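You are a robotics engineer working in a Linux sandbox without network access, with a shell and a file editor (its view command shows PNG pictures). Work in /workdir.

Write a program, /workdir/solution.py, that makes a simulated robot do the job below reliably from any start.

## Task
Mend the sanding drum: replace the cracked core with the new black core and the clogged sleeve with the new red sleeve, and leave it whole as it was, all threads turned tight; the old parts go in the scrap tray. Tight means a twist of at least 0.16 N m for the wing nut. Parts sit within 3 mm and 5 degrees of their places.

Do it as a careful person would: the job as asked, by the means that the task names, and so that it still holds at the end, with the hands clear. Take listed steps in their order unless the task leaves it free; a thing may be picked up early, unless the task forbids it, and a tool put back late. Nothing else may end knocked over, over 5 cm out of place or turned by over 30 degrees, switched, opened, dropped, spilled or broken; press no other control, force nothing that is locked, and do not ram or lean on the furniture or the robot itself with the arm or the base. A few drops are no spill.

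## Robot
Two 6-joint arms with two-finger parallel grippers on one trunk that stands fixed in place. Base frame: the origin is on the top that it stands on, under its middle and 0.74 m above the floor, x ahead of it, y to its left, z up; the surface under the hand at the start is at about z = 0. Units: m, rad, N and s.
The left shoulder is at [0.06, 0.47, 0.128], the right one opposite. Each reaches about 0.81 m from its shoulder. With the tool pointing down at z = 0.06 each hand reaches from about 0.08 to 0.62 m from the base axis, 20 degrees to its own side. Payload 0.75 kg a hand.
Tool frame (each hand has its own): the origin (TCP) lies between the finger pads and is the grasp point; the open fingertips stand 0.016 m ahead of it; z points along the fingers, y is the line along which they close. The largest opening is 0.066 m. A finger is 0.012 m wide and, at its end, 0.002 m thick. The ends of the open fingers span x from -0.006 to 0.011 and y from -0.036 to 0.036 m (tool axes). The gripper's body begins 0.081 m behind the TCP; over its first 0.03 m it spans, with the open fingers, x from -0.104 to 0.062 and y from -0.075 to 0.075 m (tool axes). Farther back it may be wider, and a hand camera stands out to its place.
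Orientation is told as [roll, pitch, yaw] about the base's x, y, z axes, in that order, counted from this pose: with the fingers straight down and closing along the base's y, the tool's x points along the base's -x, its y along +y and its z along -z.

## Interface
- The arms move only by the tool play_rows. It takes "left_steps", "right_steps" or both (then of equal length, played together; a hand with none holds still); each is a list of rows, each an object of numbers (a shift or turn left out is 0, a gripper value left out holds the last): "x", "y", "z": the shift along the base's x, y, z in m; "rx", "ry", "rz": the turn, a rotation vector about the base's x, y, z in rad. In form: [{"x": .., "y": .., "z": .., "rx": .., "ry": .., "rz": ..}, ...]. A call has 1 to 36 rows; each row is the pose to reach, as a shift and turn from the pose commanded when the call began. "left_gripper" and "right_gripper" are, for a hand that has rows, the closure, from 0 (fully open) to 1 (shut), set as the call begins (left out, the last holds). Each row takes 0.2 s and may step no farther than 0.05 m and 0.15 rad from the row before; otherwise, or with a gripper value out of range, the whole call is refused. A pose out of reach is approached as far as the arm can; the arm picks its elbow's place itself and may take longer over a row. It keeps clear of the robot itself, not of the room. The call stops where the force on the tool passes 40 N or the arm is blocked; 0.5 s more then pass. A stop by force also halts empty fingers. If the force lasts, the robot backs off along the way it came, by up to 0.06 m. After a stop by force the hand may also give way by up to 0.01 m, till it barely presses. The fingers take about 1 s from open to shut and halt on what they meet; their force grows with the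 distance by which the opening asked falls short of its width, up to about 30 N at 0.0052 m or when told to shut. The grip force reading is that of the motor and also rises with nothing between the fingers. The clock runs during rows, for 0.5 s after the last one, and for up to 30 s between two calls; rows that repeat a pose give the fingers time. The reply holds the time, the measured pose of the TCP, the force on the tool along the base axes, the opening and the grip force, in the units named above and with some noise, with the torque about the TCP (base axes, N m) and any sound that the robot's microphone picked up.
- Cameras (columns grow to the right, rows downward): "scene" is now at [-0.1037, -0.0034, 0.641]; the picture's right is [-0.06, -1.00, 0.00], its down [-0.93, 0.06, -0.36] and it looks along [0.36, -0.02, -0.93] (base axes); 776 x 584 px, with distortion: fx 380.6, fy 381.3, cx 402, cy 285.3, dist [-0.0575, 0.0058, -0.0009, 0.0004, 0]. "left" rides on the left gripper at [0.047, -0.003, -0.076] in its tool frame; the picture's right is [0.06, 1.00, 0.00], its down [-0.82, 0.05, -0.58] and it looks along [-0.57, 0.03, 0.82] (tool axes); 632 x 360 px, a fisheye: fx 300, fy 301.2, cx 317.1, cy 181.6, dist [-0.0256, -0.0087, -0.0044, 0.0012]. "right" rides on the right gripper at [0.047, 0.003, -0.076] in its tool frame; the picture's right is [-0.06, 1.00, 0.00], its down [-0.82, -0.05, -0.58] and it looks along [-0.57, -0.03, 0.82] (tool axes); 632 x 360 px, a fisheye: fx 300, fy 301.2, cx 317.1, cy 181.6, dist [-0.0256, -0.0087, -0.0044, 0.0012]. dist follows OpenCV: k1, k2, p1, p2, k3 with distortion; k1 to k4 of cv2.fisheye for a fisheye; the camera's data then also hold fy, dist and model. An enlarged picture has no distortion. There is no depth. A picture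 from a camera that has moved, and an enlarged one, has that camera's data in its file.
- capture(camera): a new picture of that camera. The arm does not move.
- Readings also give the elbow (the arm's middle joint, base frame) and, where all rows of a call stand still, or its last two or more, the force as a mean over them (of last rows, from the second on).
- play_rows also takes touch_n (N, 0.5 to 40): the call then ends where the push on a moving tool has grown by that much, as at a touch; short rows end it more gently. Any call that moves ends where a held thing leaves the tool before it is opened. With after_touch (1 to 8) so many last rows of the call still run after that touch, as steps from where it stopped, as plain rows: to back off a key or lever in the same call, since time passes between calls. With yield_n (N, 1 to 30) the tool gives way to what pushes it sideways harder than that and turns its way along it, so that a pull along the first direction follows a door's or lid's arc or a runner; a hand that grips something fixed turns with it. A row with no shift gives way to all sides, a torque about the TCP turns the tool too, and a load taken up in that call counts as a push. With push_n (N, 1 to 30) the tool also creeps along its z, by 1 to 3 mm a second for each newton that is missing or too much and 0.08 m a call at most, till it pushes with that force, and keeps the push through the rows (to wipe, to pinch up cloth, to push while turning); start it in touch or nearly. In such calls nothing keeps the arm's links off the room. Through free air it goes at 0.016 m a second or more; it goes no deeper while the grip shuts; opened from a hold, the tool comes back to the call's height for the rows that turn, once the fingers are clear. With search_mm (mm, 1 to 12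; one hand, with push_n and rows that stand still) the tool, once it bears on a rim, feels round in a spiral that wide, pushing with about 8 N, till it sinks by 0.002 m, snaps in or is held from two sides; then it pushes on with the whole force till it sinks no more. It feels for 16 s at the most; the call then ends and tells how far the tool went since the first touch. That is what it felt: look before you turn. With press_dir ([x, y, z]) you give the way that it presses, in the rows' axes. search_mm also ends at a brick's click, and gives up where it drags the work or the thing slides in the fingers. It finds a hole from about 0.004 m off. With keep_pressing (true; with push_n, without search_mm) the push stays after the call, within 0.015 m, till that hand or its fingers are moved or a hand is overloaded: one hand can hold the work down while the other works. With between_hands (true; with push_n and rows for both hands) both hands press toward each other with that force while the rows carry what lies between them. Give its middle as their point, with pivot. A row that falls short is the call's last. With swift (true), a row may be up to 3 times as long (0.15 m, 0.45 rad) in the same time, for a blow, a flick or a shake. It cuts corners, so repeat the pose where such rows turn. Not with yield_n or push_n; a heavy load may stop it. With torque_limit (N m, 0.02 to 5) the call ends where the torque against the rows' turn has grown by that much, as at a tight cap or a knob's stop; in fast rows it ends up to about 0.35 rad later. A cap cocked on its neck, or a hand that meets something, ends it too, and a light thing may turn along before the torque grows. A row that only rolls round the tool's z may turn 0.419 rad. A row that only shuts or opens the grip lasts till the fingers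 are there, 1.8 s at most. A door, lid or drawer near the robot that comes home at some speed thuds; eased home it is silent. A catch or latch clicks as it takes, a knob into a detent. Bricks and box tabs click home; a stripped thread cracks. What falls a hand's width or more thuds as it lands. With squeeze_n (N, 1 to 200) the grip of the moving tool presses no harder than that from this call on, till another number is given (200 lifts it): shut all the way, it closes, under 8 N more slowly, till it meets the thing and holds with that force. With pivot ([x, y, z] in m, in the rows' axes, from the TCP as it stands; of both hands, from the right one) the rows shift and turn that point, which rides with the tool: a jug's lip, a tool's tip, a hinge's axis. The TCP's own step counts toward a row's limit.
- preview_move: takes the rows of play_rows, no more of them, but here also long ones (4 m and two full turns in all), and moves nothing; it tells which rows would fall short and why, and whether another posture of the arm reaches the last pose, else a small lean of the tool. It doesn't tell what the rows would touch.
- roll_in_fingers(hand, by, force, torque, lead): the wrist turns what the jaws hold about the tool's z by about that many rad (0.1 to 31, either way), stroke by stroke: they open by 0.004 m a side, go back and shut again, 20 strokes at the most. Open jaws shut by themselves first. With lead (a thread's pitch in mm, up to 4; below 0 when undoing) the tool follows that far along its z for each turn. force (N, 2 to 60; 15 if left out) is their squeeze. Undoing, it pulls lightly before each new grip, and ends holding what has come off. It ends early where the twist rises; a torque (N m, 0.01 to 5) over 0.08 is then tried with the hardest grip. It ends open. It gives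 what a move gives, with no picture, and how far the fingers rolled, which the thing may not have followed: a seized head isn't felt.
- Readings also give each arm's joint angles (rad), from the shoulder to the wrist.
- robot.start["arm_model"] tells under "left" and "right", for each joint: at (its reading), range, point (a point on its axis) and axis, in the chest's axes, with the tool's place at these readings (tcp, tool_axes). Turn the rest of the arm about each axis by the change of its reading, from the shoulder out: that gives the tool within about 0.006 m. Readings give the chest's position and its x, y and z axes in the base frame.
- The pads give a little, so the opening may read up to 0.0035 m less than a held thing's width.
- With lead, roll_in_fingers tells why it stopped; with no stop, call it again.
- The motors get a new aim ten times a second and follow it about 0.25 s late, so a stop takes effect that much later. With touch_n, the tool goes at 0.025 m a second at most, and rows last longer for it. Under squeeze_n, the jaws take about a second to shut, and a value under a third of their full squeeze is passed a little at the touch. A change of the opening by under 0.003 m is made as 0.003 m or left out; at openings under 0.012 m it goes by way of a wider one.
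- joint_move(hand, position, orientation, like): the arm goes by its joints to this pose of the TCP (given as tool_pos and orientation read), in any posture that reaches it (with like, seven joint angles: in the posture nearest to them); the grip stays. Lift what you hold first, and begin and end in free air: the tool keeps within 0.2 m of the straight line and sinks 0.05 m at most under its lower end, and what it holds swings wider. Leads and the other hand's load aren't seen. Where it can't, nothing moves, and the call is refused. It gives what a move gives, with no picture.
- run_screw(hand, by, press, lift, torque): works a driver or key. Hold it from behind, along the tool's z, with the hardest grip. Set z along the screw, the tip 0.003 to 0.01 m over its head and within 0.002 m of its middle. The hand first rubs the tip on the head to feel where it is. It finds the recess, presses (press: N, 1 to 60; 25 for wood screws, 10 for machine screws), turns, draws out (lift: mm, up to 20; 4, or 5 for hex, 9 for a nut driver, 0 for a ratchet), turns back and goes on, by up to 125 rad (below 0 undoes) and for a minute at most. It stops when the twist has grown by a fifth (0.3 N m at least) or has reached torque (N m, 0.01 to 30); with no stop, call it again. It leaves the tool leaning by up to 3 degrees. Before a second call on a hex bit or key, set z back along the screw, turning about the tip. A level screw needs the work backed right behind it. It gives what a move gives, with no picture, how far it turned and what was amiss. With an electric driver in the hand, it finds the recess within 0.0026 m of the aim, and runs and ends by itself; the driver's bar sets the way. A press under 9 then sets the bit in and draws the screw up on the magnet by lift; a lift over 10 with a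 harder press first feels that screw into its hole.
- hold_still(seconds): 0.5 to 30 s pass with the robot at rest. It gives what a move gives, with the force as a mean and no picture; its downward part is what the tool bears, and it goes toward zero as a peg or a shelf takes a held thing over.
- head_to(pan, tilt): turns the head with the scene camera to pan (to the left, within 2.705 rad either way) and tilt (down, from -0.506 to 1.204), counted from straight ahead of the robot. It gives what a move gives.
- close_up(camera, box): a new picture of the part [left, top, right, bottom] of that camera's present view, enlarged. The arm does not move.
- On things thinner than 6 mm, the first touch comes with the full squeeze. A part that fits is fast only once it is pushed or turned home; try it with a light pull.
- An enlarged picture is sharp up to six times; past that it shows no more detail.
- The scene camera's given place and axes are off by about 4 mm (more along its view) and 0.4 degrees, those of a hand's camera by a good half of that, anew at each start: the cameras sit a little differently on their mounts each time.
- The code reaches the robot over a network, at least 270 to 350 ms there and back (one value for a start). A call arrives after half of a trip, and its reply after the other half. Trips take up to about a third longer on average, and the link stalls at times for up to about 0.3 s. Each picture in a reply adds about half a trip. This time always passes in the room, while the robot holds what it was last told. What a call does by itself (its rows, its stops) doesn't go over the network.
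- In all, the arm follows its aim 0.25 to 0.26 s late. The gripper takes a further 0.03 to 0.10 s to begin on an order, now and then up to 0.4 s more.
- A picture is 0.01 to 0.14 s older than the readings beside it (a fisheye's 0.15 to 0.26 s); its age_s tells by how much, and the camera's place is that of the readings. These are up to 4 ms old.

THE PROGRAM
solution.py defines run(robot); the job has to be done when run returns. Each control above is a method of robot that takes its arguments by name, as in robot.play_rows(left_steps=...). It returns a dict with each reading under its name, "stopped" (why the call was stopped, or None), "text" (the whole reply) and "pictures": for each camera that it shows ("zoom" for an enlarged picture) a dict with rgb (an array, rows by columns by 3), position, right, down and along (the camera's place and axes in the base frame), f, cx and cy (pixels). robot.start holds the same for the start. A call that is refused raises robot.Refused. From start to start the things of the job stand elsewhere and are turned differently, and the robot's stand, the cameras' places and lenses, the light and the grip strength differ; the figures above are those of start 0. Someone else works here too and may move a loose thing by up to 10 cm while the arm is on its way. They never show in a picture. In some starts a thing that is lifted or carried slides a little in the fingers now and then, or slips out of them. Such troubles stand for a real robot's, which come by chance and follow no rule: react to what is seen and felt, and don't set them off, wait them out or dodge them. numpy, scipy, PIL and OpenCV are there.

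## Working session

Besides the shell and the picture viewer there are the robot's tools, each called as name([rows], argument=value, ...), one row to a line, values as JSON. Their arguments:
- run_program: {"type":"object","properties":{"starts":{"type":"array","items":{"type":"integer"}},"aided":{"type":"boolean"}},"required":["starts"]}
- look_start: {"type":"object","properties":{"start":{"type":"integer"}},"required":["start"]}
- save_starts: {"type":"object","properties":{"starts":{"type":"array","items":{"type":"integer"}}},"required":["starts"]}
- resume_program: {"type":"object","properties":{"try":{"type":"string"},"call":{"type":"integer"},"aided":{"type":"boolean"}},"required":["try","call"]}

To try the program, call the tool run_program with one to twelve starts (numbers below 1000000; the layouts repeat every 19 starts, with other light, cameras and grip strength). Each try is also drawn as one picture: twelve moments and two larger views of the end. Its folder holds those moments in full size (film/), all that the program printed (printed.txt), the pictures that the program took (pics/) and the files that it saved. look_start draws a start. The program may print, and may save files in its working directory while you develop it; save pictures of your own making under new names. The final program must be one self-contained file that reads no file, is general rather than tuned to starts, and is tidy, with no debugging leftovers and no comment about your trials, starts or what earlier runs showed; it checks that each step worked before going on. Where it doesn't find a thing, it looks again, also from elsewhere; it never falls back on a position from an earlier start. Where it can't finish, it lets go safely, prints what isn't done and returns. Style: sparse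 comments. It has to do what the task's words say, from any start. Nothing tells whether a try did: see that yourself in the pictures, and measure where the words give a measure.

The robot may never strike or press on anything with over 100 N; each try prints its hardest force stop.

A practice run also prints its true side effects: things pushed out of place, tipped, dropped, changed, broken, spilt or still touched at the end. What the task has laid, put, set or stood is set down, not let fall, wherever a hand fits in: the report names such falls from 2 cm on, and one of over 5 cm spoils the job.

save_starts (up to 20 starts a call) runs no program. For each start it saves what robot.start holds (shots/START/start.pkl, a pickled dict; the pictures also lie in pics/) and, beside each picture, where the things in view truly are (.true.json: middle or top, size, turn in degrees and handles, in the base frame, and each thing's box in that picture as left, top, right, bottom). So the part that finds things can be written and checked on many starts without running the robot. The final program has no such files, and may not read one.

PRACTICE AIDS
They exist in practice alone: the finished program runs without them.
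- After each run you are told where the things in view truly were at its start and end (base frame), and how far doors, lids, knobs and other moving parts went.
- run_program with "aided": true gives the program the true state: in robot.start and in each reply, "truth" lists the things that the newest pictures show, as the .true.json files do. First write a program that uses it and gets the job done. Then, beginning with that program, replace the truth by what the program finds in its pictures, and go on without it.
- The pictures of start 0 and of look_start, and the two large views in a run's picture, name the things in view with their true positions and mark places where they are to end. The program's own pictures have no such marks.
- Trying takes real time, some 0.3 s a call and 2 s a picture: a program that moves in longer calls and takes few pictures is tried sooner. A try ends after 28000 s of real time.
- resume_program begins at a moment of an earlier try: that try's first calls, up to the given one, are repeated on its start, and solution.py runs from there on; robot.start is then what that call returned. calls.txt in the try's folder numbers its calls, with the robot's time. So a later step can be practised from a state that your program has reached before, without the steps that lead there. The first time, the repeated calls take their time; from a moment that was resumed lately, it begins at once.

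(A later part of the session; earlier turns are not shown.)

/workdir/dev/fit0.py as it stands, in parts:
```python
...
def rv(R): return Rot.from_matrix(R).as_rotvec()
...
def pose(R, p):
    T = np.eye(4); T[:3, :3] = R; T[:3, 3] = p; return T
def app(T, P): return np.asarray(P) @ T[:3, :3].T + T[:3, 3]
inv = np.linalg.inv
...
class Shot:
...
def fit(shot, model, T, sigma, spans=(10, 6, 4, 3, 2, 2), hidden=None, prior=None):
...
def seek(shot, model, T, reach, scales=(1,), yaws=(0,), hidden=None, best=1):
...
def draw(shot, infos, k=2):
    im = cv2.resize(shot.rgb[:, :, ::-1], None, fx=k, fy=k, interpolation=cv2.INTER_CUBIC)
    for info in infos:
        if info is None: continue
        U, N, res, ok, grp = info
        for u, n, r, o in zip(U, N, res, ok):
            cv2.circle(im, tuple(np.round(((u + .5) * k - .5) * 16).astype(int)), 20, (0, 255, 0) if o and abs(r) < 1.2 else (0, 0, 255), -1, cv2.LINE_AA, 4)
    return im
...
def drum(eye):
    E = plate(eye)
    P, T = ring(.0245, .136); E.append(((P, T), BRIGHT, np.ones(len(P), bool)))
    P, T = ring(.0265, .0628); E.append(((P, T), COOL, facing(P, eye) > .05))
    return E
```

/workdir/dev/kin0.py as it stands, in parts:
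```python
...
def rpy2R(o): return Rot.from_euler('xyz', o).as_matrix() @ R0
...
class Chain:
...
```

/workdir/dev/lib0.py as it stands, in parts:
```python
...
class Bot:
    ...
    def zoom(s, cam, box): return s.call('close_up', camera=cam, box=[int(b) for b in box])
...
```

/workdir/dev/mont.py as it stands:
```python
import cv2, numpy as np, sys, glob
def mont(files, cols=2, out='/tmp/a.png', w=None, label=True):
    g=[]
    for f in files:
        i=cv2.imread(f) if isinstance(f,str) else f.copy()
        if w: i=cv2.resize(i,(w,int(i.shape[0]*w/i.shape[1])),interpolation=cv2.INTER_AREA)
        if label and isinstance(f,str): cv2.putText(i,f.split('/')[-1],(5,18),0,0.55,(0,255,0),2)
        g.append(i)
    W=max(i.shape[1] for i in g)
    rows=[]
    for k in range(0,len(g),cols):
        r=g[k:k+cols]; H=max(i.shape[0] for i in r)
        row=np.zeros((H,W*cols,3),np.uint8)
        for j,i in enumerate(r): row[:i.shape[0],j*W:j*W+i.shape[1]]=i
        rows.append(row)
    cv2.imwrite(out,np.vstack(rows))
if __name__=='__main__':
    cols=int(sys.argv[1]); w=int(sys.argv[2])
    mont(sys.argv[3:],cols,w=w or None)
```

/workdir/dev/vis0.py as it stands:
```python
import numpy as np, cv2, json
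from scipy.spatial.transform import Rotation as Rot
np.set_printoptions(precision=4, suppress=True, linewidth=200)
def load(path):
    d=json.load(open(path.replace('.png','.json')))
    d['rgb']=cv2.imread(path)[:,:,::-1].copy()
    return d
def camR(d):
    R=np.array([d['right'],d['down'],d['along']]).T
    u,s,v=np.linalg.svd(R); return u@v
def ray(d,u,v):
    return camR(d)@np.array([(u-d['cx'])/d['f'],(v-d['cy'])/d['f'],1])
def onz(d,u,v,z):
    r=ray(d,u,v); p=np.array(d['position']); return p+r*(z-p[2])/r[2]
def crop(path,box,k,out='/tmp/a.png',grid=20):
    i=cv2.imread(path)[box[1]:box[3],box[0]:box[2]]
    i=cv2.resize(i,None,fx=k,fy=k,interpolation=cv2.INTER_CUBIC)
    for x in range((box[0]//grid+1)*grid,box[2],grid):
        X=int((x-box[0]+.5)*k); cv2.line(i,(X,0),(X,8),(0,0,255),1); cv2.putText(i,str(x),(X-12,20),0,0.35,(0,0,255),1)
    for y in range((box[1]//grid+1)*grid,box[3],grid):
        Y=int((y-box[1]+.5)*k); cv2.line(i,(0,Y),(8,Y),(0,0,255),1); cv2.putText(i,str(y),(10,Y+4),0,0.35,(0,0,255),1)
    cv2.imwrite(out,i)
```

run_program(starts=[0], aided=true)

```text
start 0: the program ran to its end; ended at 138 s after 114 calls; force stops 0; side effects: none; picture: runs/005_start0/film.png
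truly, at the start (base frame, m): guide wheel middle [0.2, -0.01, 0.068], turned -90.0 degrees; black core middle [0.18, 0.303, 0.025], turned 166.0 degrees; red sleeve middle [0.007, 0.253, 0.025], turned -158.0 degrees; clamp washer middle [0.2, -0.01, 0.13], turned -90.0 degrees; wing nut middle [0.2, -0.01, 0.149], turned -90.0 degrees; cracked core middle [0.2, -0.01, 0.099], turned -90.0 degrees; clogged sleeve middle [0.2, -0.01, 0.099], turned -90.0 degrees; scrap tray top [0.161, -0.278, 0.004], turned -99.0 degrees; oil can middle [0.53, 0.52, 0.093], turned -60.0 degrees; scrap tray middle [0.161, -0.278, 0.018], turned -99.0 degrees
truly, at the end (base frame, m): guide wheel middle [0.2, -0.01, 0.068], turned -90.0 degrees; black core middle [0.18, 0.303, 0.025], turned 166.0 degrees; red sleeve middle [0.007, 0.253, 0.025], turned -158.0 degrees; clamp washer middle [0.2, -0.01, 0.13], turned -90.0 degrees; wing nut middle [0.2, -0.01, 0.149], turned -90.0 degrees; cracked core middle [0.2, -0.01, 0.099], turned -90.0 degrees; clogged sleeve middle [0.2, -0.01, 0.099], turned -90.0 degrees; scrap tray top [0.161, -0.278, 0.004], turned -99.0 degrees; leaflet middle [0.416, -0.065, 0.133], turned -84.0 degrees; scrap tray middle [0.161, -0.278, 0.018], turned -99.0 degrees; oil can middle [0.53, 0.52, 0.093], turned -60.0 degrees
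[2.4, 9.2, 0.0] [0.1, 0.06, -0.01]
39 -7 [ -5. -27.   2.  10.  -7.  -3.] [ -9.   6.  13. -31. -14. -18.] [2.1, 7.0, 0.4] [0.06, 0.03, -0.01]
40 -6 [ -5. -24.  -6.  13.   1.  -0.] [ -7.   6.  19. -31. -19. -18.] [4.2, 12.0, 2.7] [-0.07, 0.06, 0.03]
41 -5 [ -8. -21.  -2.  16.  -6.  -1.] [ -2.   6.  13. -31.  -9. -14.] [-1.6, -4.4, -4.4] [0.15, -0.03, 0.02]
42 -4 [ -6. -18.   6.  15. -10.  -3.] [ -2.   6.   3. -27.  -2.  -9.] [-1.7, -7.3, -3.4] [0.14, -0.11, 0.01]
45 -3 [ -4. -15.   3.  18.  -9.  -4.] [ -2.   6.   3. -27.  -0.  -5.] [0.5, -0.2, 0.1] [-0.16, -0.02, 0.04]
46 -2 [ -6. -12.   3.  19.  -9.  -2.] [  2.   6.   1. -25.   3.  -4.] [-2.8, -10.4, -4.8] [0.13, -0.1, -0.01]
47 -1 [-5. -9.  1. 12. -6. -3.] [  3.   6.   1. -15.   3.   0.] [-2.1, -5.4, -0.9] [0.04, -0.07, 0.04]
48 0 [-3. -6. -1. 15. -2. -2.] [  3.   6.   1. -15.   2.   2.] [2.2, 6.2, 4.7] [-0.16, 0.0, 0.01]
51 1 [-4. -7.  0. 18. -9.  1.] [  7.  10.  -2. -15.  12.   2.] [-2.8, -12.3, -4.9] [0.16, -0.08, 0.01]
52 2 [-5. -6. -3. 21. -1. -1.] [ 10.  12.  -1. -15.   7.   7.] [1.1, 4.7, 3.6] [-0.21, -0.03, 0.03]
53 3 [-3. -6. -2. 13. -7. -5.] [10. 15. -4. -4. 16. 14.] [-2.9, -12.0, -5.4] [0.16, -0.06, 0.01]
54 4 [-3. -3. -4. 13. -4. -2.] [12. 15. -4. -1. 16. 14.] [0.8, 1.7, 2.1] [-0.18, -0.01, 0.0]
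57 5 [-5. -5. -4. 16. -8. -1.] [16. 20. -6. -1. 23. 16.] [-3.1, -11.8, -4.6] [0.13, -0.09, 0.0]
58 6 [-6. -2. -4. 19. -5. -3.] [19. 20. -8. -1. 23. 21.] [-1.3, -3.5, -1.0] [-0.12, -0.01, 0.03]
59 7 [-4.  1. -7. 12. -2. -0.] [19. 20. -8.  9. 23. 21.] [-1.4, -4.9, 0.1] [-0.13, -0.01, 0.01]
60 8 [-4. -3. -6. 15. -4.  3.] [ 21.  27. -11.   9.  28.  21.] [-2.8, -11.9, -5.4] [0.16, -0.08, 0.02]
63 7 [ -6.  -6.  -2.  12. -10.  -0.] [ 21.  27. -13.   9.  31.  21.] [-3.0, -11.4, -4.3] [0.19, -0.1, -0.02]
64 6 [-8. -9. -1. 10. -3. -3.] [ 21.  27. -11.   8.  21.  21.] [2.4, 6.0, 3.1] [-0.15, 0.15, -0.02]
65 5 [ -6. -12.   1.   7.  -9.  -2.] [ 17.  27. -11.   8.  24.  17.] [-2.9, -9.1, -4.5] [0.18, 0.03, 0.0]
66 4 [ -7. -15.   5.   6. -12.  -4.] [ 16.  27. -13.   6.  24.  16.] [-0.9, -3.7, -1.4] [-0.09, 0.08, 0.02]
69 3 [ -9. -18.   2.  13.  -7.  -7.] [16. 27. -8. -4. 16. 16.] [3.2, 9.6, 3.2] [-0.13, 0.07, -0.01]
70 2 [ -7. -21.   4.  10. -10.  -6.] [12. 27. -8. -4. 16. 12.] [0.7, 4.6, 0.2] [-0.06, 0.01, -0.03]
71 1 [ -6. -24.   0.   7.  -4.  -7.] [ 9. 27. -2. -4.  7. 10.] [2.5, 12.9, 3.7] [-0.19, 0.09, -0.02]
72 0 [ -9. -27.   2.  11.  -3.  -9.] [  9.  27.  -2. -11.   3.   9.] [3.6, 12.4, 3.4] [-0.16, 0.11, 0.01]
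```

```bash
cd /workdir; d=$(ls -d runs/* | tail -1); cat $d/printed.txt; ls $d/pics | grep png | tr '\n' ' '
```

```text
3 1 [ -4. -30.   2.  13.  -2.   1.] [  7.  33.  -4. -10.   5.   2.] [4.6, 16.4, 4.0] [-0.16, 0.11, 0.0]
4 2 [ -2. -25.  -2.  10.   1.   3.] [ 7. 31. -2. -4.  5.  3.] [3.7, 12.3, 2.9] [-0.04, -0.07, 0.02]
5 3 [ -5. -22.  -4.  13.  -1.   2.] [12. 31. -2. -4. 10.  7.] [1.0, 4.6, -1.2] [0.1, 0.05, 0.05]
6 4 [ -3. -19.  -2.  13.  -7.  -2.] [12. 31. -6. -1. 19. 14.] [-0.9, -5.1, -4.6] [0.14, -0.08, 0.03]
9 5 [ -5. -16.  -2.  16.  -4.  -2.] [16. 31. -8. -1. 19. 17.] [-0.4, 0.2, -1.2] [-0.09, -0.04, -0.01]
10 6 [ -4. -13.  -4.  16.  -3.  -1.] [17. 31. -8.  2. 21. 19.] [-0.5, -5.9, -2.9] [0.14, -0.11, 0.01]
11 7 [ -6. -10.   5.  17. -12.  -0.] [ 21.  31. -20.   4.  33.  21.] [-2.4, -12.4, -5.3] [0.15, -0.1, 0.01]
12 8 [-7. -7.  3. 20. -9. -0.] [ 24.  31. -20.   4.  33.  24.] [-2.1, -10.2, -4.3] [0.03, -0.08, 0.02]
15 7 [ -9. -12.   7.  17. -12.  -3.] [ 24.  33. -22.   4.  33.  24.] [-2.9, -9.2, -2.6] [0.07, -0.09, -0.03]
16 6 [ -6. -15.  13.  10. -12.  -3.] [ 19.  33. -25.   8.  30.  21.] [1.8, 5.9, 3.7] [-0.2, -0.02, -0.01]
17 5 [ -8. -18.  13.  11. -13.  -6.] [ 19.  33. -23.   4.  28.  21.] [1.5, 5.9, 2.4] [-0.17, 0.15, -0.03]
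18 4 [ -8. -21.   7.  10.  -7.  -5.] [ 17.  33. -15.   2.  19.  17.] [2.1, 9.7, 4.0] [-0.17, 0.1, 0.0]
21 3 [ -5. -24.   7.   7. -10.  -7.] [ 12.  33. -13.   2.  19.  16.] [0.6, 5.2, 2.1] [-0.04, 0.04, -0.01]
22 2 [ -7. -25.   4.  10.  -6.  -8.] [12. 31. -8. -4. 12. 14.] [2.5, 13.3, 3.6] [-0.13, 0.11, 0.01]
23 1 [ -6. -28.   4.   7.  -7.  -7.] [ 9. 31. -6. -4. 10. 10.] [1.8, 8.0, 0.9] [-0.03, 0.11, -0.02]
24 0 [ -9. -31.   4.  13.  -7. -10.] [  9.  31.  -4. -13.   7.  10.] [4.7, 14.6, 5.3] [-0.19, 0.12, 0.01]
27 -1 [-11. -32.   4.  10. -10. -12.] [  9.  29.  -2. -13.   7.   9.] [-1.2, 1.8, -2.6] [0.22, 0.04, -0.01]
28 -2 [ -9. -32.   5.  12.  -6. -11.] [  5.  26.  -1. -18.  -0.   5.] [4.0, 15.6, 5.2] [-0.16, 0.11, -0.02]
29 -3 [ -9. -35.   7.   9.  -9. -12.] [  3.  26.  -1. -18.  -0.   3.] [3.0, 9.1, 0.6] [0.07, 0.07, 0.0]
30 -4 [-10. -31.   3.  13.  -3.  -5.] [  2.  19.   6. -25.  -9.  -7.] [4.4, 15.6, 4.6] [-0.14, 0.14, -0.02]
33 -5 [ -8. -32.   3.  10.  -6.  -4.] [ -2.  17.   8. -25.  -9. -11.] [1.8, 5.6, -0.3] [0.2, 0.01, 0.0]
34 -6 [ -7. -35.   5.   7.  -9.  -6.] [ -5.  17.   8. -25.  -9. -12.] [2.3, 7.8, -0.6] [0.2, -0.02, 0.01]
35 -7 [ -9. -31.   2.  10.  -7.  -9.] [ -5.  10.  13. -31. -14. -12.] [3.3, 13.5, 3.0] [-0.11, 0.14, -0.04]
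36 -8 [ -7. -32.   4.   7.  -8.  -6.] [ -9.   8.  13. -31. -16. -18.] [2.4, 9.2, 0.0] [0.1, 0.06, -0.01]
39 -7 [ -5. -27.   2.  10.  -7.  -3.] [ -9.   6.  13. -31. -14. -18.] [2.1, 7.0, 0.4] [0.06, 0.03, -0.01]
40 -6 [ -5. -24.  -6.  13.   1.  -0.] [ -7.   6.  19. -31. -19. -18.] [4.2, 12.0, 2.7] [-0.07, 0.06, 0.03]
41 -5 [ -8. -21.  -2.  16.  -6.  -1.] [ -2.   6.  13. -31.  -9. -14.] [-1.6, -4.4, -4.4] [0.15, -0.03, 0.02]
42 -4 [ -6. -18.   6.  15. -10.  -3.] [ -2.   6.   3. -27.  -2.  -9.] [-1.7, -7.3, -3.4] [0.14, -0.11, 0.01]
45 -3 [ -4. -15.   3.  18.  -9.  -4.] [ -2.   6.   3. -27.  -0.  -5.] [0.5, -0.2, 0.1] [-0.16, -0.02, 0.04]
46 -2 [ -6. -12.   3.  19.  -9.  -2.] [  2.   6.   1. -25.   3.  -4.] [-2.8, -10.4, -4.8] [0.13, -0.1, -0.01]
47 -1 [-5. -9.  1. 12. -6. -3.] [  3.   6.   1. -15.   3.   0.] [-2.1, -5.4, -0.9] [0.04, -0.07, 0.04]
48 0 [-3. -6. -1. 15. -2. -2.] [  3.   6.   1. -15.   2.   2.] [2.2, 6.2, 4.7] [-0.16, 0.0, 0.01]
51 1 [-4. -7.  0. 18. -9.  1.] [  7.  10.  -2. -15.  12.   2.] [-2.8, -12.3, -4.9] [0.16, -0.08, 0.01]
52 2 [-5. -6. -3. 21. -1. -1.] [ 10.  12.  -1. -15.   7.   7.] [1.1, 4.7, 3.6] [-0.21, -0.03, 0.03]
53 3 [-3. -6. -2. 13. -7. -5.] [10. 15. -4. -4. 16. 14.] [-2.9, -12.0, -5.4] [0.16, -0.06, 0.01]
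54 4 [-3. -3. -4. 13. -4. -2.] [12. 15. -4. -1. 16. 14.] [0.8, 1.7, 2.1] [-0.18, -0.01, 0.0]
57 5 [-5. -5. -4. 16. -8. -1.] [16. 20. -6. -1. 23. 16.] [-3.1, -11.8, -4.6] [0.13, -0.09, 0.0]
58 6 [-6. -2. -4. 19. -5. -3.] [19. 20. -8. -1. 23. 21.] [-1.3, -3.5, -1.0] [-0.12, -0.01, 0.03]
59 7 [-4.  1. -7. 12. -2. -0.] [19. 20. -8.  9. 23. 21.] [-1.4, -4.9, 0.1] [-0.13, -0.01, 0.01]
60 8 [-4. -3. -6. 15. -4.  3.] [ 21.  27. -11.   9.  28.  21.] [-2.8, -11.9, -5.4] [0.16, -0.08, 0.02]
63 7 [ -6.  -6.  -2.  12. -10.  -0.] [ 21.  27. -13.   9.  31.  21.] [-3.0, -11.4, -4.3] [0.19, -0.1, -0.02]
64 6 [-8. -9. -1. 10. -3. -3.] [ 21.  27. -11.   8.  21.  21.] [2.4, 6.0, 3.1] [-0.15, 0.15, -0.02]
65 5 [ -6. -12.   1.   7.  -9.  -2.] [ 17.  27. -11.   8.  24.  17.] [-2.9, -9.1, -4.5] [0.18, 0.03, 0.0]
66 4 [ -7. -15.   5.   6. -12.  -4.] [ 16.  27. -13.   6.  24.  16.] [-0.9, -3.7, -1.4] [-0.09, 0.08, 0.02]
69 3 [ -9. -18.   2.  13.  -7.  -7.] [16. 27. -8. -4. 16. 16.] [3.2, 9.6, 3.2] [-0.13, 0.07, -0.01]
70 2 [ -7. -21.   4.  10. -10.  -6.] [12. 27. -8. -4. 16. 12.] [0.7, 4.6, 0.2] [-0.06, 0.01, -0.03]
71 1 [ -6. -24.   0.   7.  -4.  -7.] [ 9. 27. -2. -4.  7. 10.] [2.5, 12.9, 3.7] [-0.19, 0.09, -0.02]
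72 0 [ -9. -27.   2.  11.  -3.  -9.] [  9.  27.  -2. -11.   3.   9.] [3.6, 12.4, 3.4] [-0.16, 0.11, 0.01]
000_left.png 000_right.png 000_scene.png 010_zoom.png 017_zoom.png 024_zoom.png 031_zoom.png 039_zoom.png 046_zoom.png 053_zoom.png 060_zoom.png 068_zoom.png 075_zoom.png 082_zoom.png 089_zoom.png 093_zoom.png 096_zoom.png 100_zoom.png 104_zoom.png 107_zoom.png 111_zoom.png 114_zoom.png 118_zoom.png 121_zoom.png 125_zoom.png 130_zoom.png 133_zoom.png 137_zoom.png 
```

```bash
cd /workdir/dev; sed -i 's/ring(.0245, .136)/ring(.02425, .136)/' fit0.py; cat > a2.py <<'EOF'
from fit0 import *
from vis0 import load
from kin0 import *
import glob, pickle
np.set_printoptions(precision=2, suppress=True, linewidth=200)
from mont import mont
ims=[]
st=pickle.load(open('../shots/0/start.pkl','rb')); ch=Chain(st,'right')
L=pickle.load(open('../runs/005_start0/log.pkl','rb'))
R=[L[i-1][3] for i in range(len(L)) if L[i][1]=='close_up']
out=[]
for f,r in zip(sorted(glob.glob('../runs/005_start0/pics/*zoom.png')),R):
    s=Shot(load(f)); T0=pose(np.eye(3),[.2,-.01,0])
    T=seek(s,plate,T0,70,scales=(.96,1,1.04),yaws=(-.07,0,.07))[0]
    sg=[.02]*3+[.1]*3
    T,q,info=fit(s,plate,T,sg)
    T,q,info=fit(s,drum,T,sg)
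    C=T0@inv(T)
    tool=pose(rpy2R(r['right_orientation']),r['right_tool_pos'])
    ct=inv(tool)@s.T
    U,N,res,ok,grp=info
    print(f[-12:-9],round(q,2),'dTCP',(app(C,tool[:3,3])-tool[:3,3])*1000,'rot',np.degrees(rv(C[:3,:3])),'cam in tool',ct[:3,3]*1000,np.degrees(rv(ct[:3,:3])),np.array([np.median(res[ok&(grp==g)]) if (ok&(grp==g)).any() else np.nan for g in range(6)]))
    out.append((f,C@s.T,r))
    ims.append(draw(s,[info],1))
pickle.dump(out,open('a2.pkl','wb'))
mont(ims[12:],4,w=480)
EOF
python3 a2.py
```

```text
010 0.9 dTCP [ 6.39 -4.65 -4.09] rot [-1.93  0.06  3.62] cam in tool [ 46.86   3.65 -76.  ] [-26.87 -28.63  90.25] [ 0.23  0.32 -0.    0.47 -0.12 -0.39]
017 0.9 dTCP [ 6.33 -4.86 -4.36] rot [-1.89  0.07  3.6 ] cam in tool [ 46.42   3.7  -76.29] [-26.87 -28.62  90.36] [ 0.04  0.41  0.02  0.38 -0.14 -0.11]
024 0.91 dTCP [ 6.29 -4.72 -4.43] rot [-1.91  0.04  3.61] cam in tool [ 46.62   3.79 -76.23] [-26.79 -28.65  90.34] [ 0.2   0.36  0.02  0.4  -0.1  -0.22]
031 0.85 dTCP [ 6.56 -4.81 -4.16] rot [-1.95  0.23  3.05] cam in tool [ 46.52   3.94 -76.37] [-26.79 -28.57  90.24] [ 0.4   0.52  0.03  0.25 -0.07 -0.11]
039 0.92 dTCP [ 6.22 -4.44 -4.49] rot [-2.   -0.    3.57] cam in tool [ 46.64   3.65 -75.99] [-26.8  -28.67  90.28] [ 0.27  0.26  0.02  0.39 -0.14  0.14]
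046 0.95 dTCP [ 6.11 -4.78 -4.5 ] rot [-2.05 -0.04  3.57] cam in tool [ 46.42   3.73 -76.19] [-26.88 -28.66  90.3 ] [ 0.36  0.31  0.03  0.42 -0.13 -0.41]
053 0.93 dTCP [ 6.25 -4.52 -4.4 ] rot [-2.04 -0.05  3.61] cam in tool [ 46.53   3.83 -76.2 ] [-26.86 -28.72  90.3 ] [ 0.31  0.28  0.02  0.37 -0.14 -0.44]
060 0.9 dTCP [ 6.33 -4.61 -4.74] rot [-2.01 -0.05  3.58] cam in tool [ 46.46   3.63 -76.17] [-26.86 -28.59  90.34] [ 0.08  0.3  -0.    0.31 -0.15 -0.01]
068 0.89 dTCP [ 6.39 -4.6  -4.39] rot [-1.94 -0.01  3.64] cam in tool [ 46.77   3.79 -75.84] [-26.86 -28.64  90.33] [ 0.08  0.29  0.01  0.37 -0.14 -0.45]
075 0.91 dTCP [ 6.35 -4.61 -4.39] rot [-1.88  0.02  3.63] cam in tool [ 46.66   3.45 -76.43] [-26.78 -28.54  90.29] [ 0.12  0.38  0.02  0.37 -0.13 -0.35]
082 0.91 dTCP [ 6.35 -4.66 -4.48] rot [-1.91  0.06  3.6 ] cam in tool [ 46.62   3.78 -76.26] [-26.89 -28.61  90.3 ] [ 0.08  0.34 -0.    0.38 -0.12 -0.25]
089 0.9 dTCP [ 6.29 -4.65 -4.53] rot [-1.98  0.02  3.62] cam in tool [ 46.62   3.46 -76.64] [-26.86 -28.5   90.25] [ 0.28  0.27  0.01  0.39 -0.12 -0.55]
093 0.89 dTCP [ 6.97 -6.71 -4.14] rot [-2.05  0.21  3.66] cam in tool [ 47.66   3.7  -76.19] [-26.86 -28.67  90.29] [ 0.42  0.07  0.09  0.62 -0.07 -0.4 ]
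096 0.92 dTCP [ 6.85 -5.78 -4.2 ] rot [-2.04  0.1   3.61] cam in tool [ 46.94   4.1  -75.99] [-26.79 -28.61  90.28] [ 0.18  0.11  0.03  0.54 -0.12 -0.28]
100 0.92 dTCP [ 6.11 -3.87 -4.3 ] rot [-1.86  0.33  3.72] cam in tool [ 46.66   3.59 -76.48] [-26.75 -28.63  90.25] [-1.73  0.54  0.    0.47 -0.08 -0.45]
104 0.88 dTCP [ 4.93 -3.86 -4.24] rot [-1.67  0.3   3.69] cam in tool [ 46.18   3.39 -76.63] [-26.87 -28.59  90.24] [-1.78  1.06 -0.    0.03 -0.01  0.59]
107 0.54 dTCP [-4.37  0.81 -3.44] rot [-2.91 -2.08  3.74] cam in tool [ 46.3    2.93 -76.12] [-26.78 -28.53  90.25] [-0.05  0.03 -0.01  0.02 -0.29 -0.46]
111 0.81 dTCP [ 2.38 -3.8  -3.73] rot [-1.83  0.01  3.51] cam in tool [ 46.16   2.49 -75.84] [-26.82 -28.63  90.32] [ 0.09   nan  0.74 -0.03 -0.01  1.48]
114 0.55 dTCP [ 5.37 -2.32  1.37] rot [-2.3   1.02  3.46] cam in tool [ 46.35   2.06 -76.16] [-26.8  -28.48  90.26] [-0.   -0.03  0.05 -0.11 -0.03 -0.54]
118 0.84 dTCP [ 0.74 -7.04 -3.76] rot [-1.26 -0.17  3.55] cam in tool [ 46.92   1.77 -76.42] [-26.77 -28.54  90.29] [-0.04  1.33 -1.03  0.02 -0.02  0.56]
121 0.76 dTCP [-0.88 -8.55 -5.52] rot [-1.28 -0.66  3.57] cam in tool [ 47.43   1.73 -76.45] [-26.86 -28.38  90.35] [ 0.01 -0.2    nan -0.23  0.91 -0.54]
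125 0.75 dTCP [  0.03 -10.19  -6.78] rot [-1.18 -0.63  3.48] cam in tool [ 47.72   2.05 -76.15] [-26.86 -28.5   90.37] [ 0.02  0.02   nan -1.92  0.06 -0.53]
130 0.35 dTCP [ 7.66  4.39 -5.65] rot [-2.15  0.35  3.61] cam in tool [ 46.01   3.01 -75.84] [-26.8  -28.56  90.34] [ 0.02   nan  0.02   nan -0.1  -0.74]
133 0.95 dTCP [ 2.91 -2.84 -5.74] rot [-1.84 -1.77  3.15] cam in tool [ 45.67   2.78 -76.03] [-26.76 -28.58  90.28] [  nan  0.22  0.03   nan -0.03   nan]Traceback (most recent call last):
  File "/workdir/dev/a2.py", line 14, in <module>
    T=seek(s,plate,T0,70,scales=(.96,1,1.04),yaws=(-.07,0,.07))[0]
      ~~~~~~~~~~~~~~~~~~~~~~~~~~~~~~~~~~~~~~~~~~~~~~~~~~~~~~~~~^^^
IndexError: list index out of range
```

View /tmp/a.png

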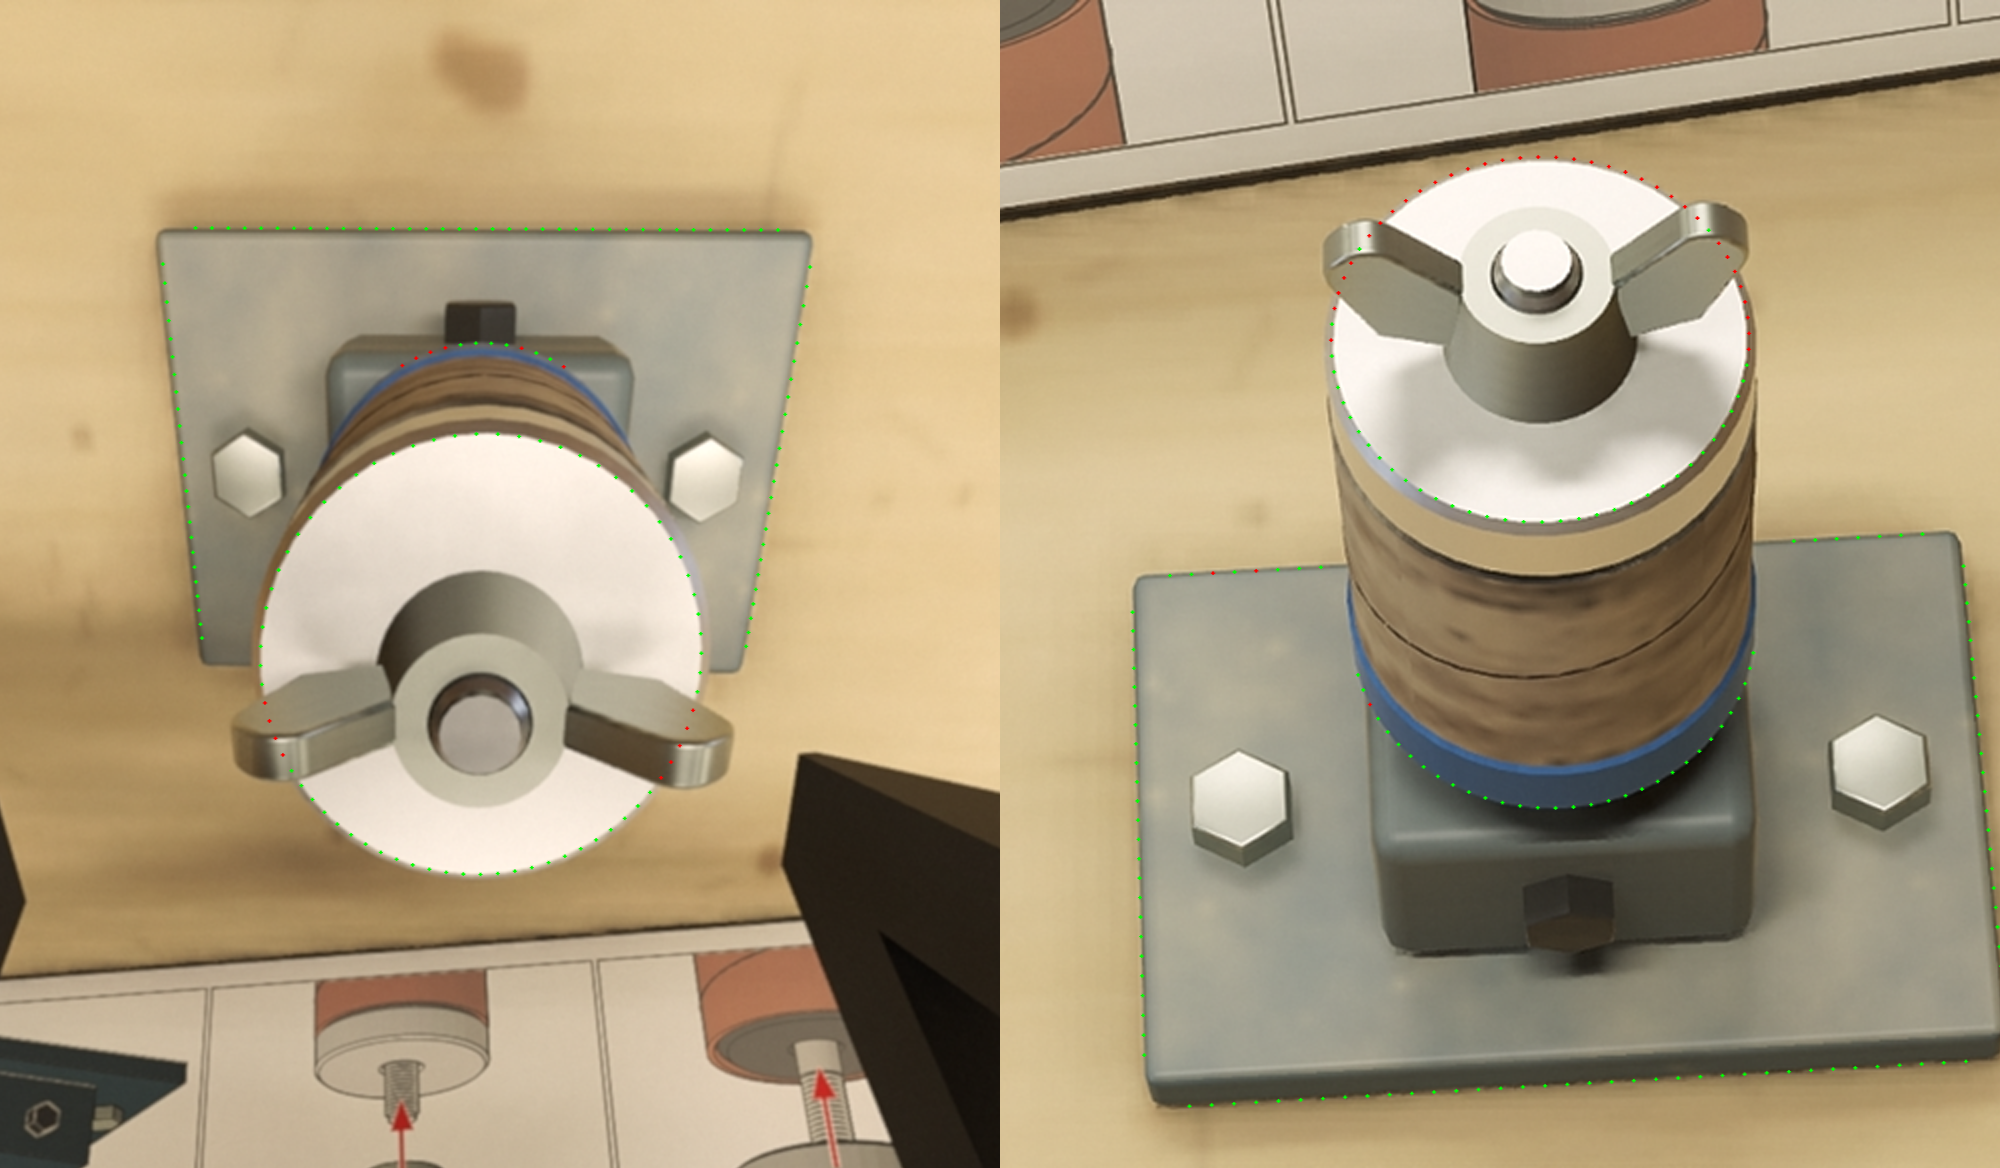

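```bash
cd /workdir/dev; sed -i "s/\*zoom.png')),R)/*zoom.png'))[:-1],R)/" a2.py; python3 a2.py >/dev/null
```

```text
(no output)
```

View /tmp/a.png

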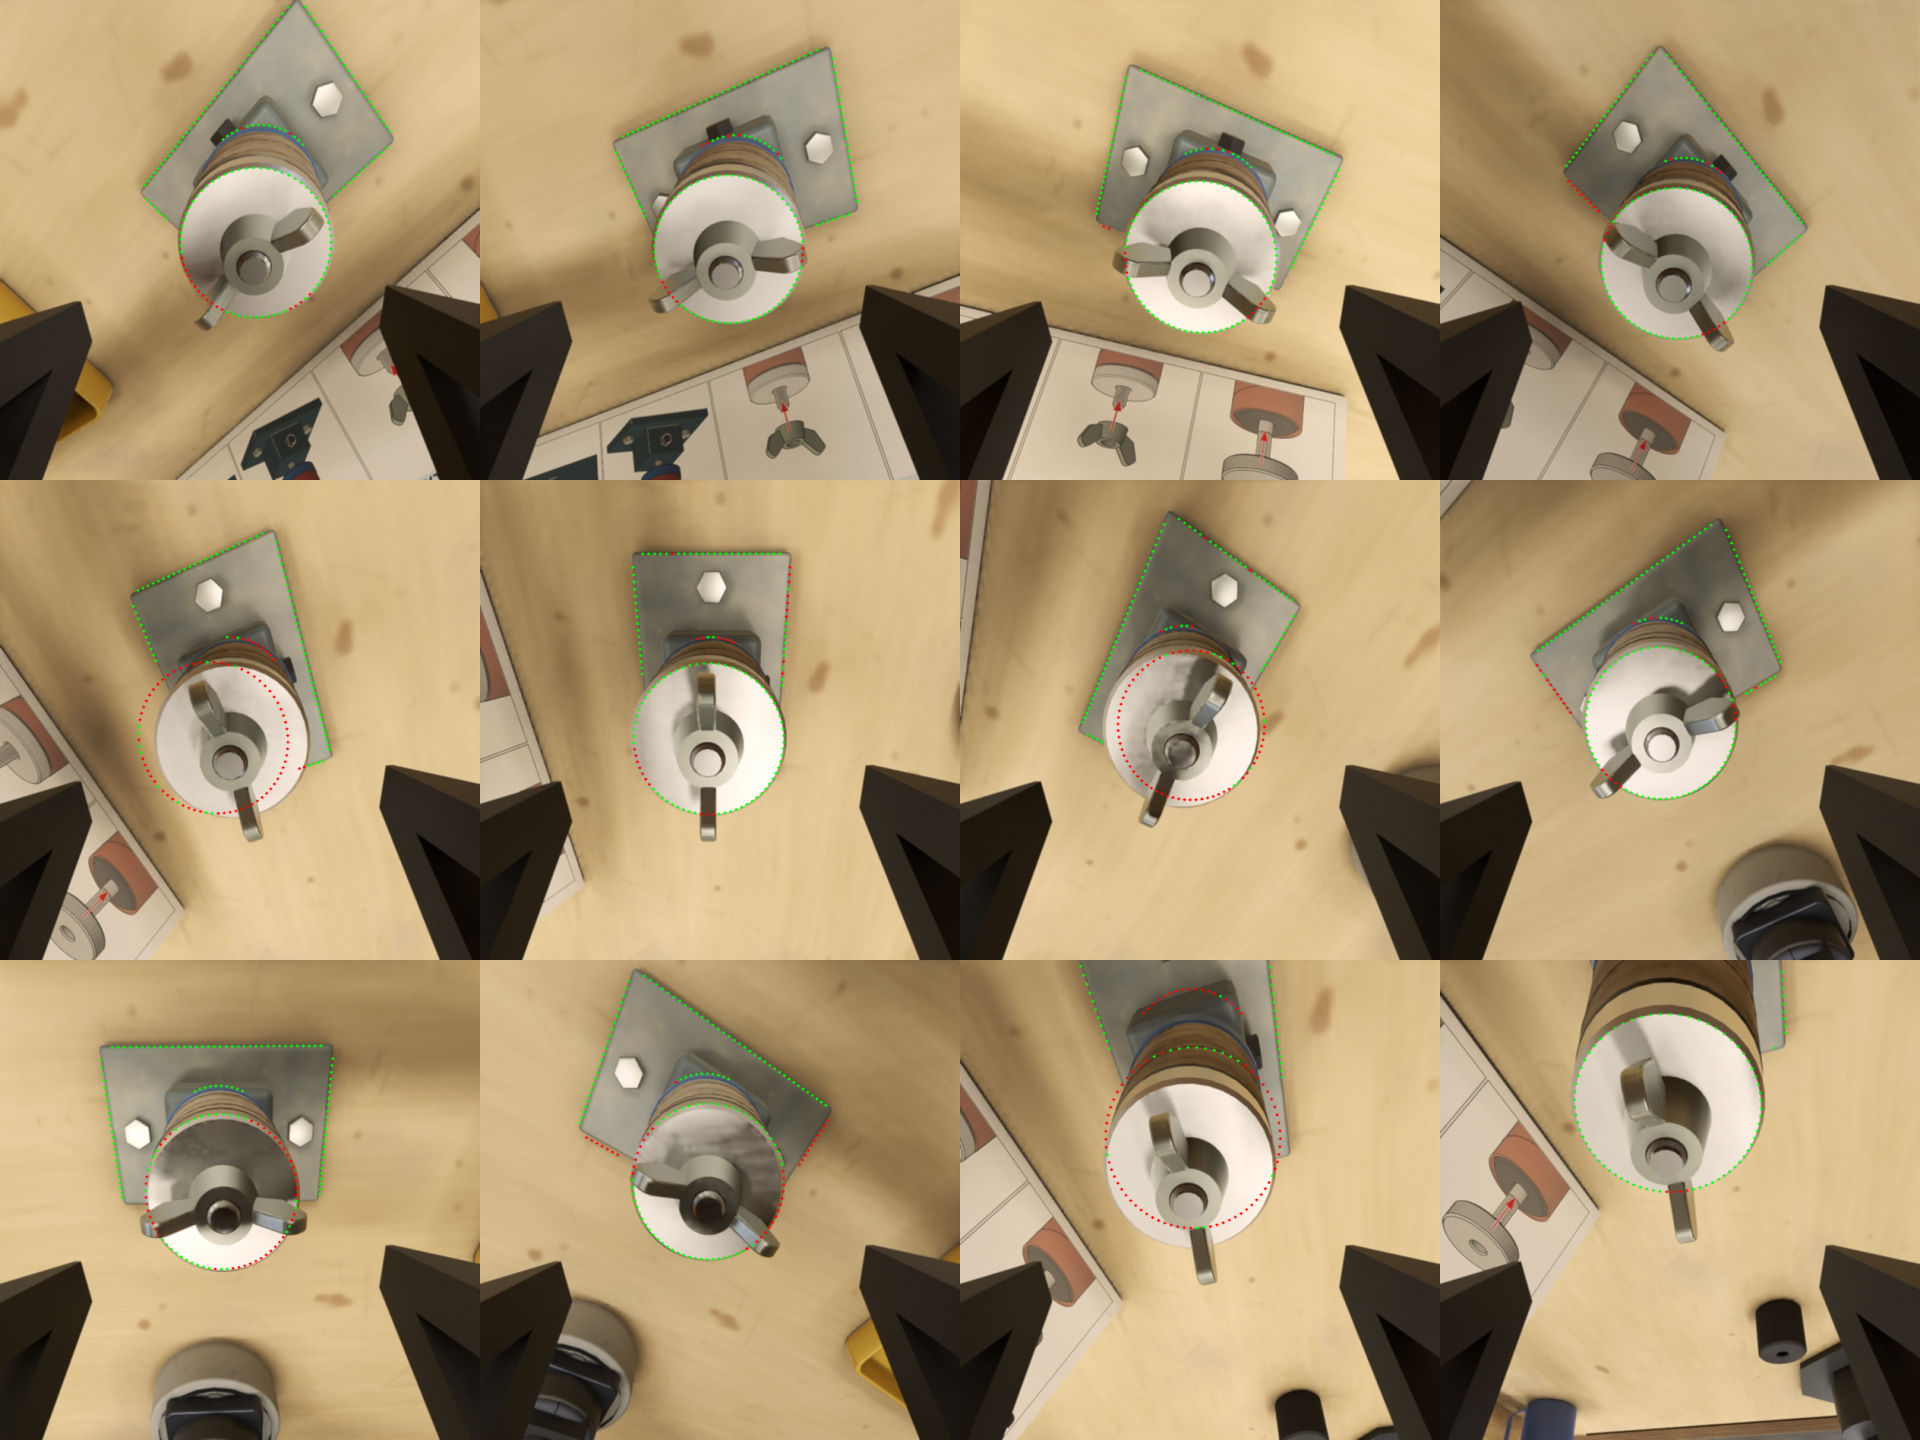

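```bash
cd /workdir/dev; python3 -c "
from vis0 import *
crop('../runs/005_start0/pics/111_zoom.png',(0,330,200,632),4,out='/tmp/l.png')
crop('../runs/005_start0/pics/111_zoom.png',(432,330,632,632),4,out='/tmp/r.png')
cv2.imwrite('/tmp/a.png',np.hstack([(255*(cv2.imread(f)/255.)**.6).astype(np.uint8) for f in ['/tmp/l.png','/tmp/r.png']]))
"
```

```text
(no output)
```

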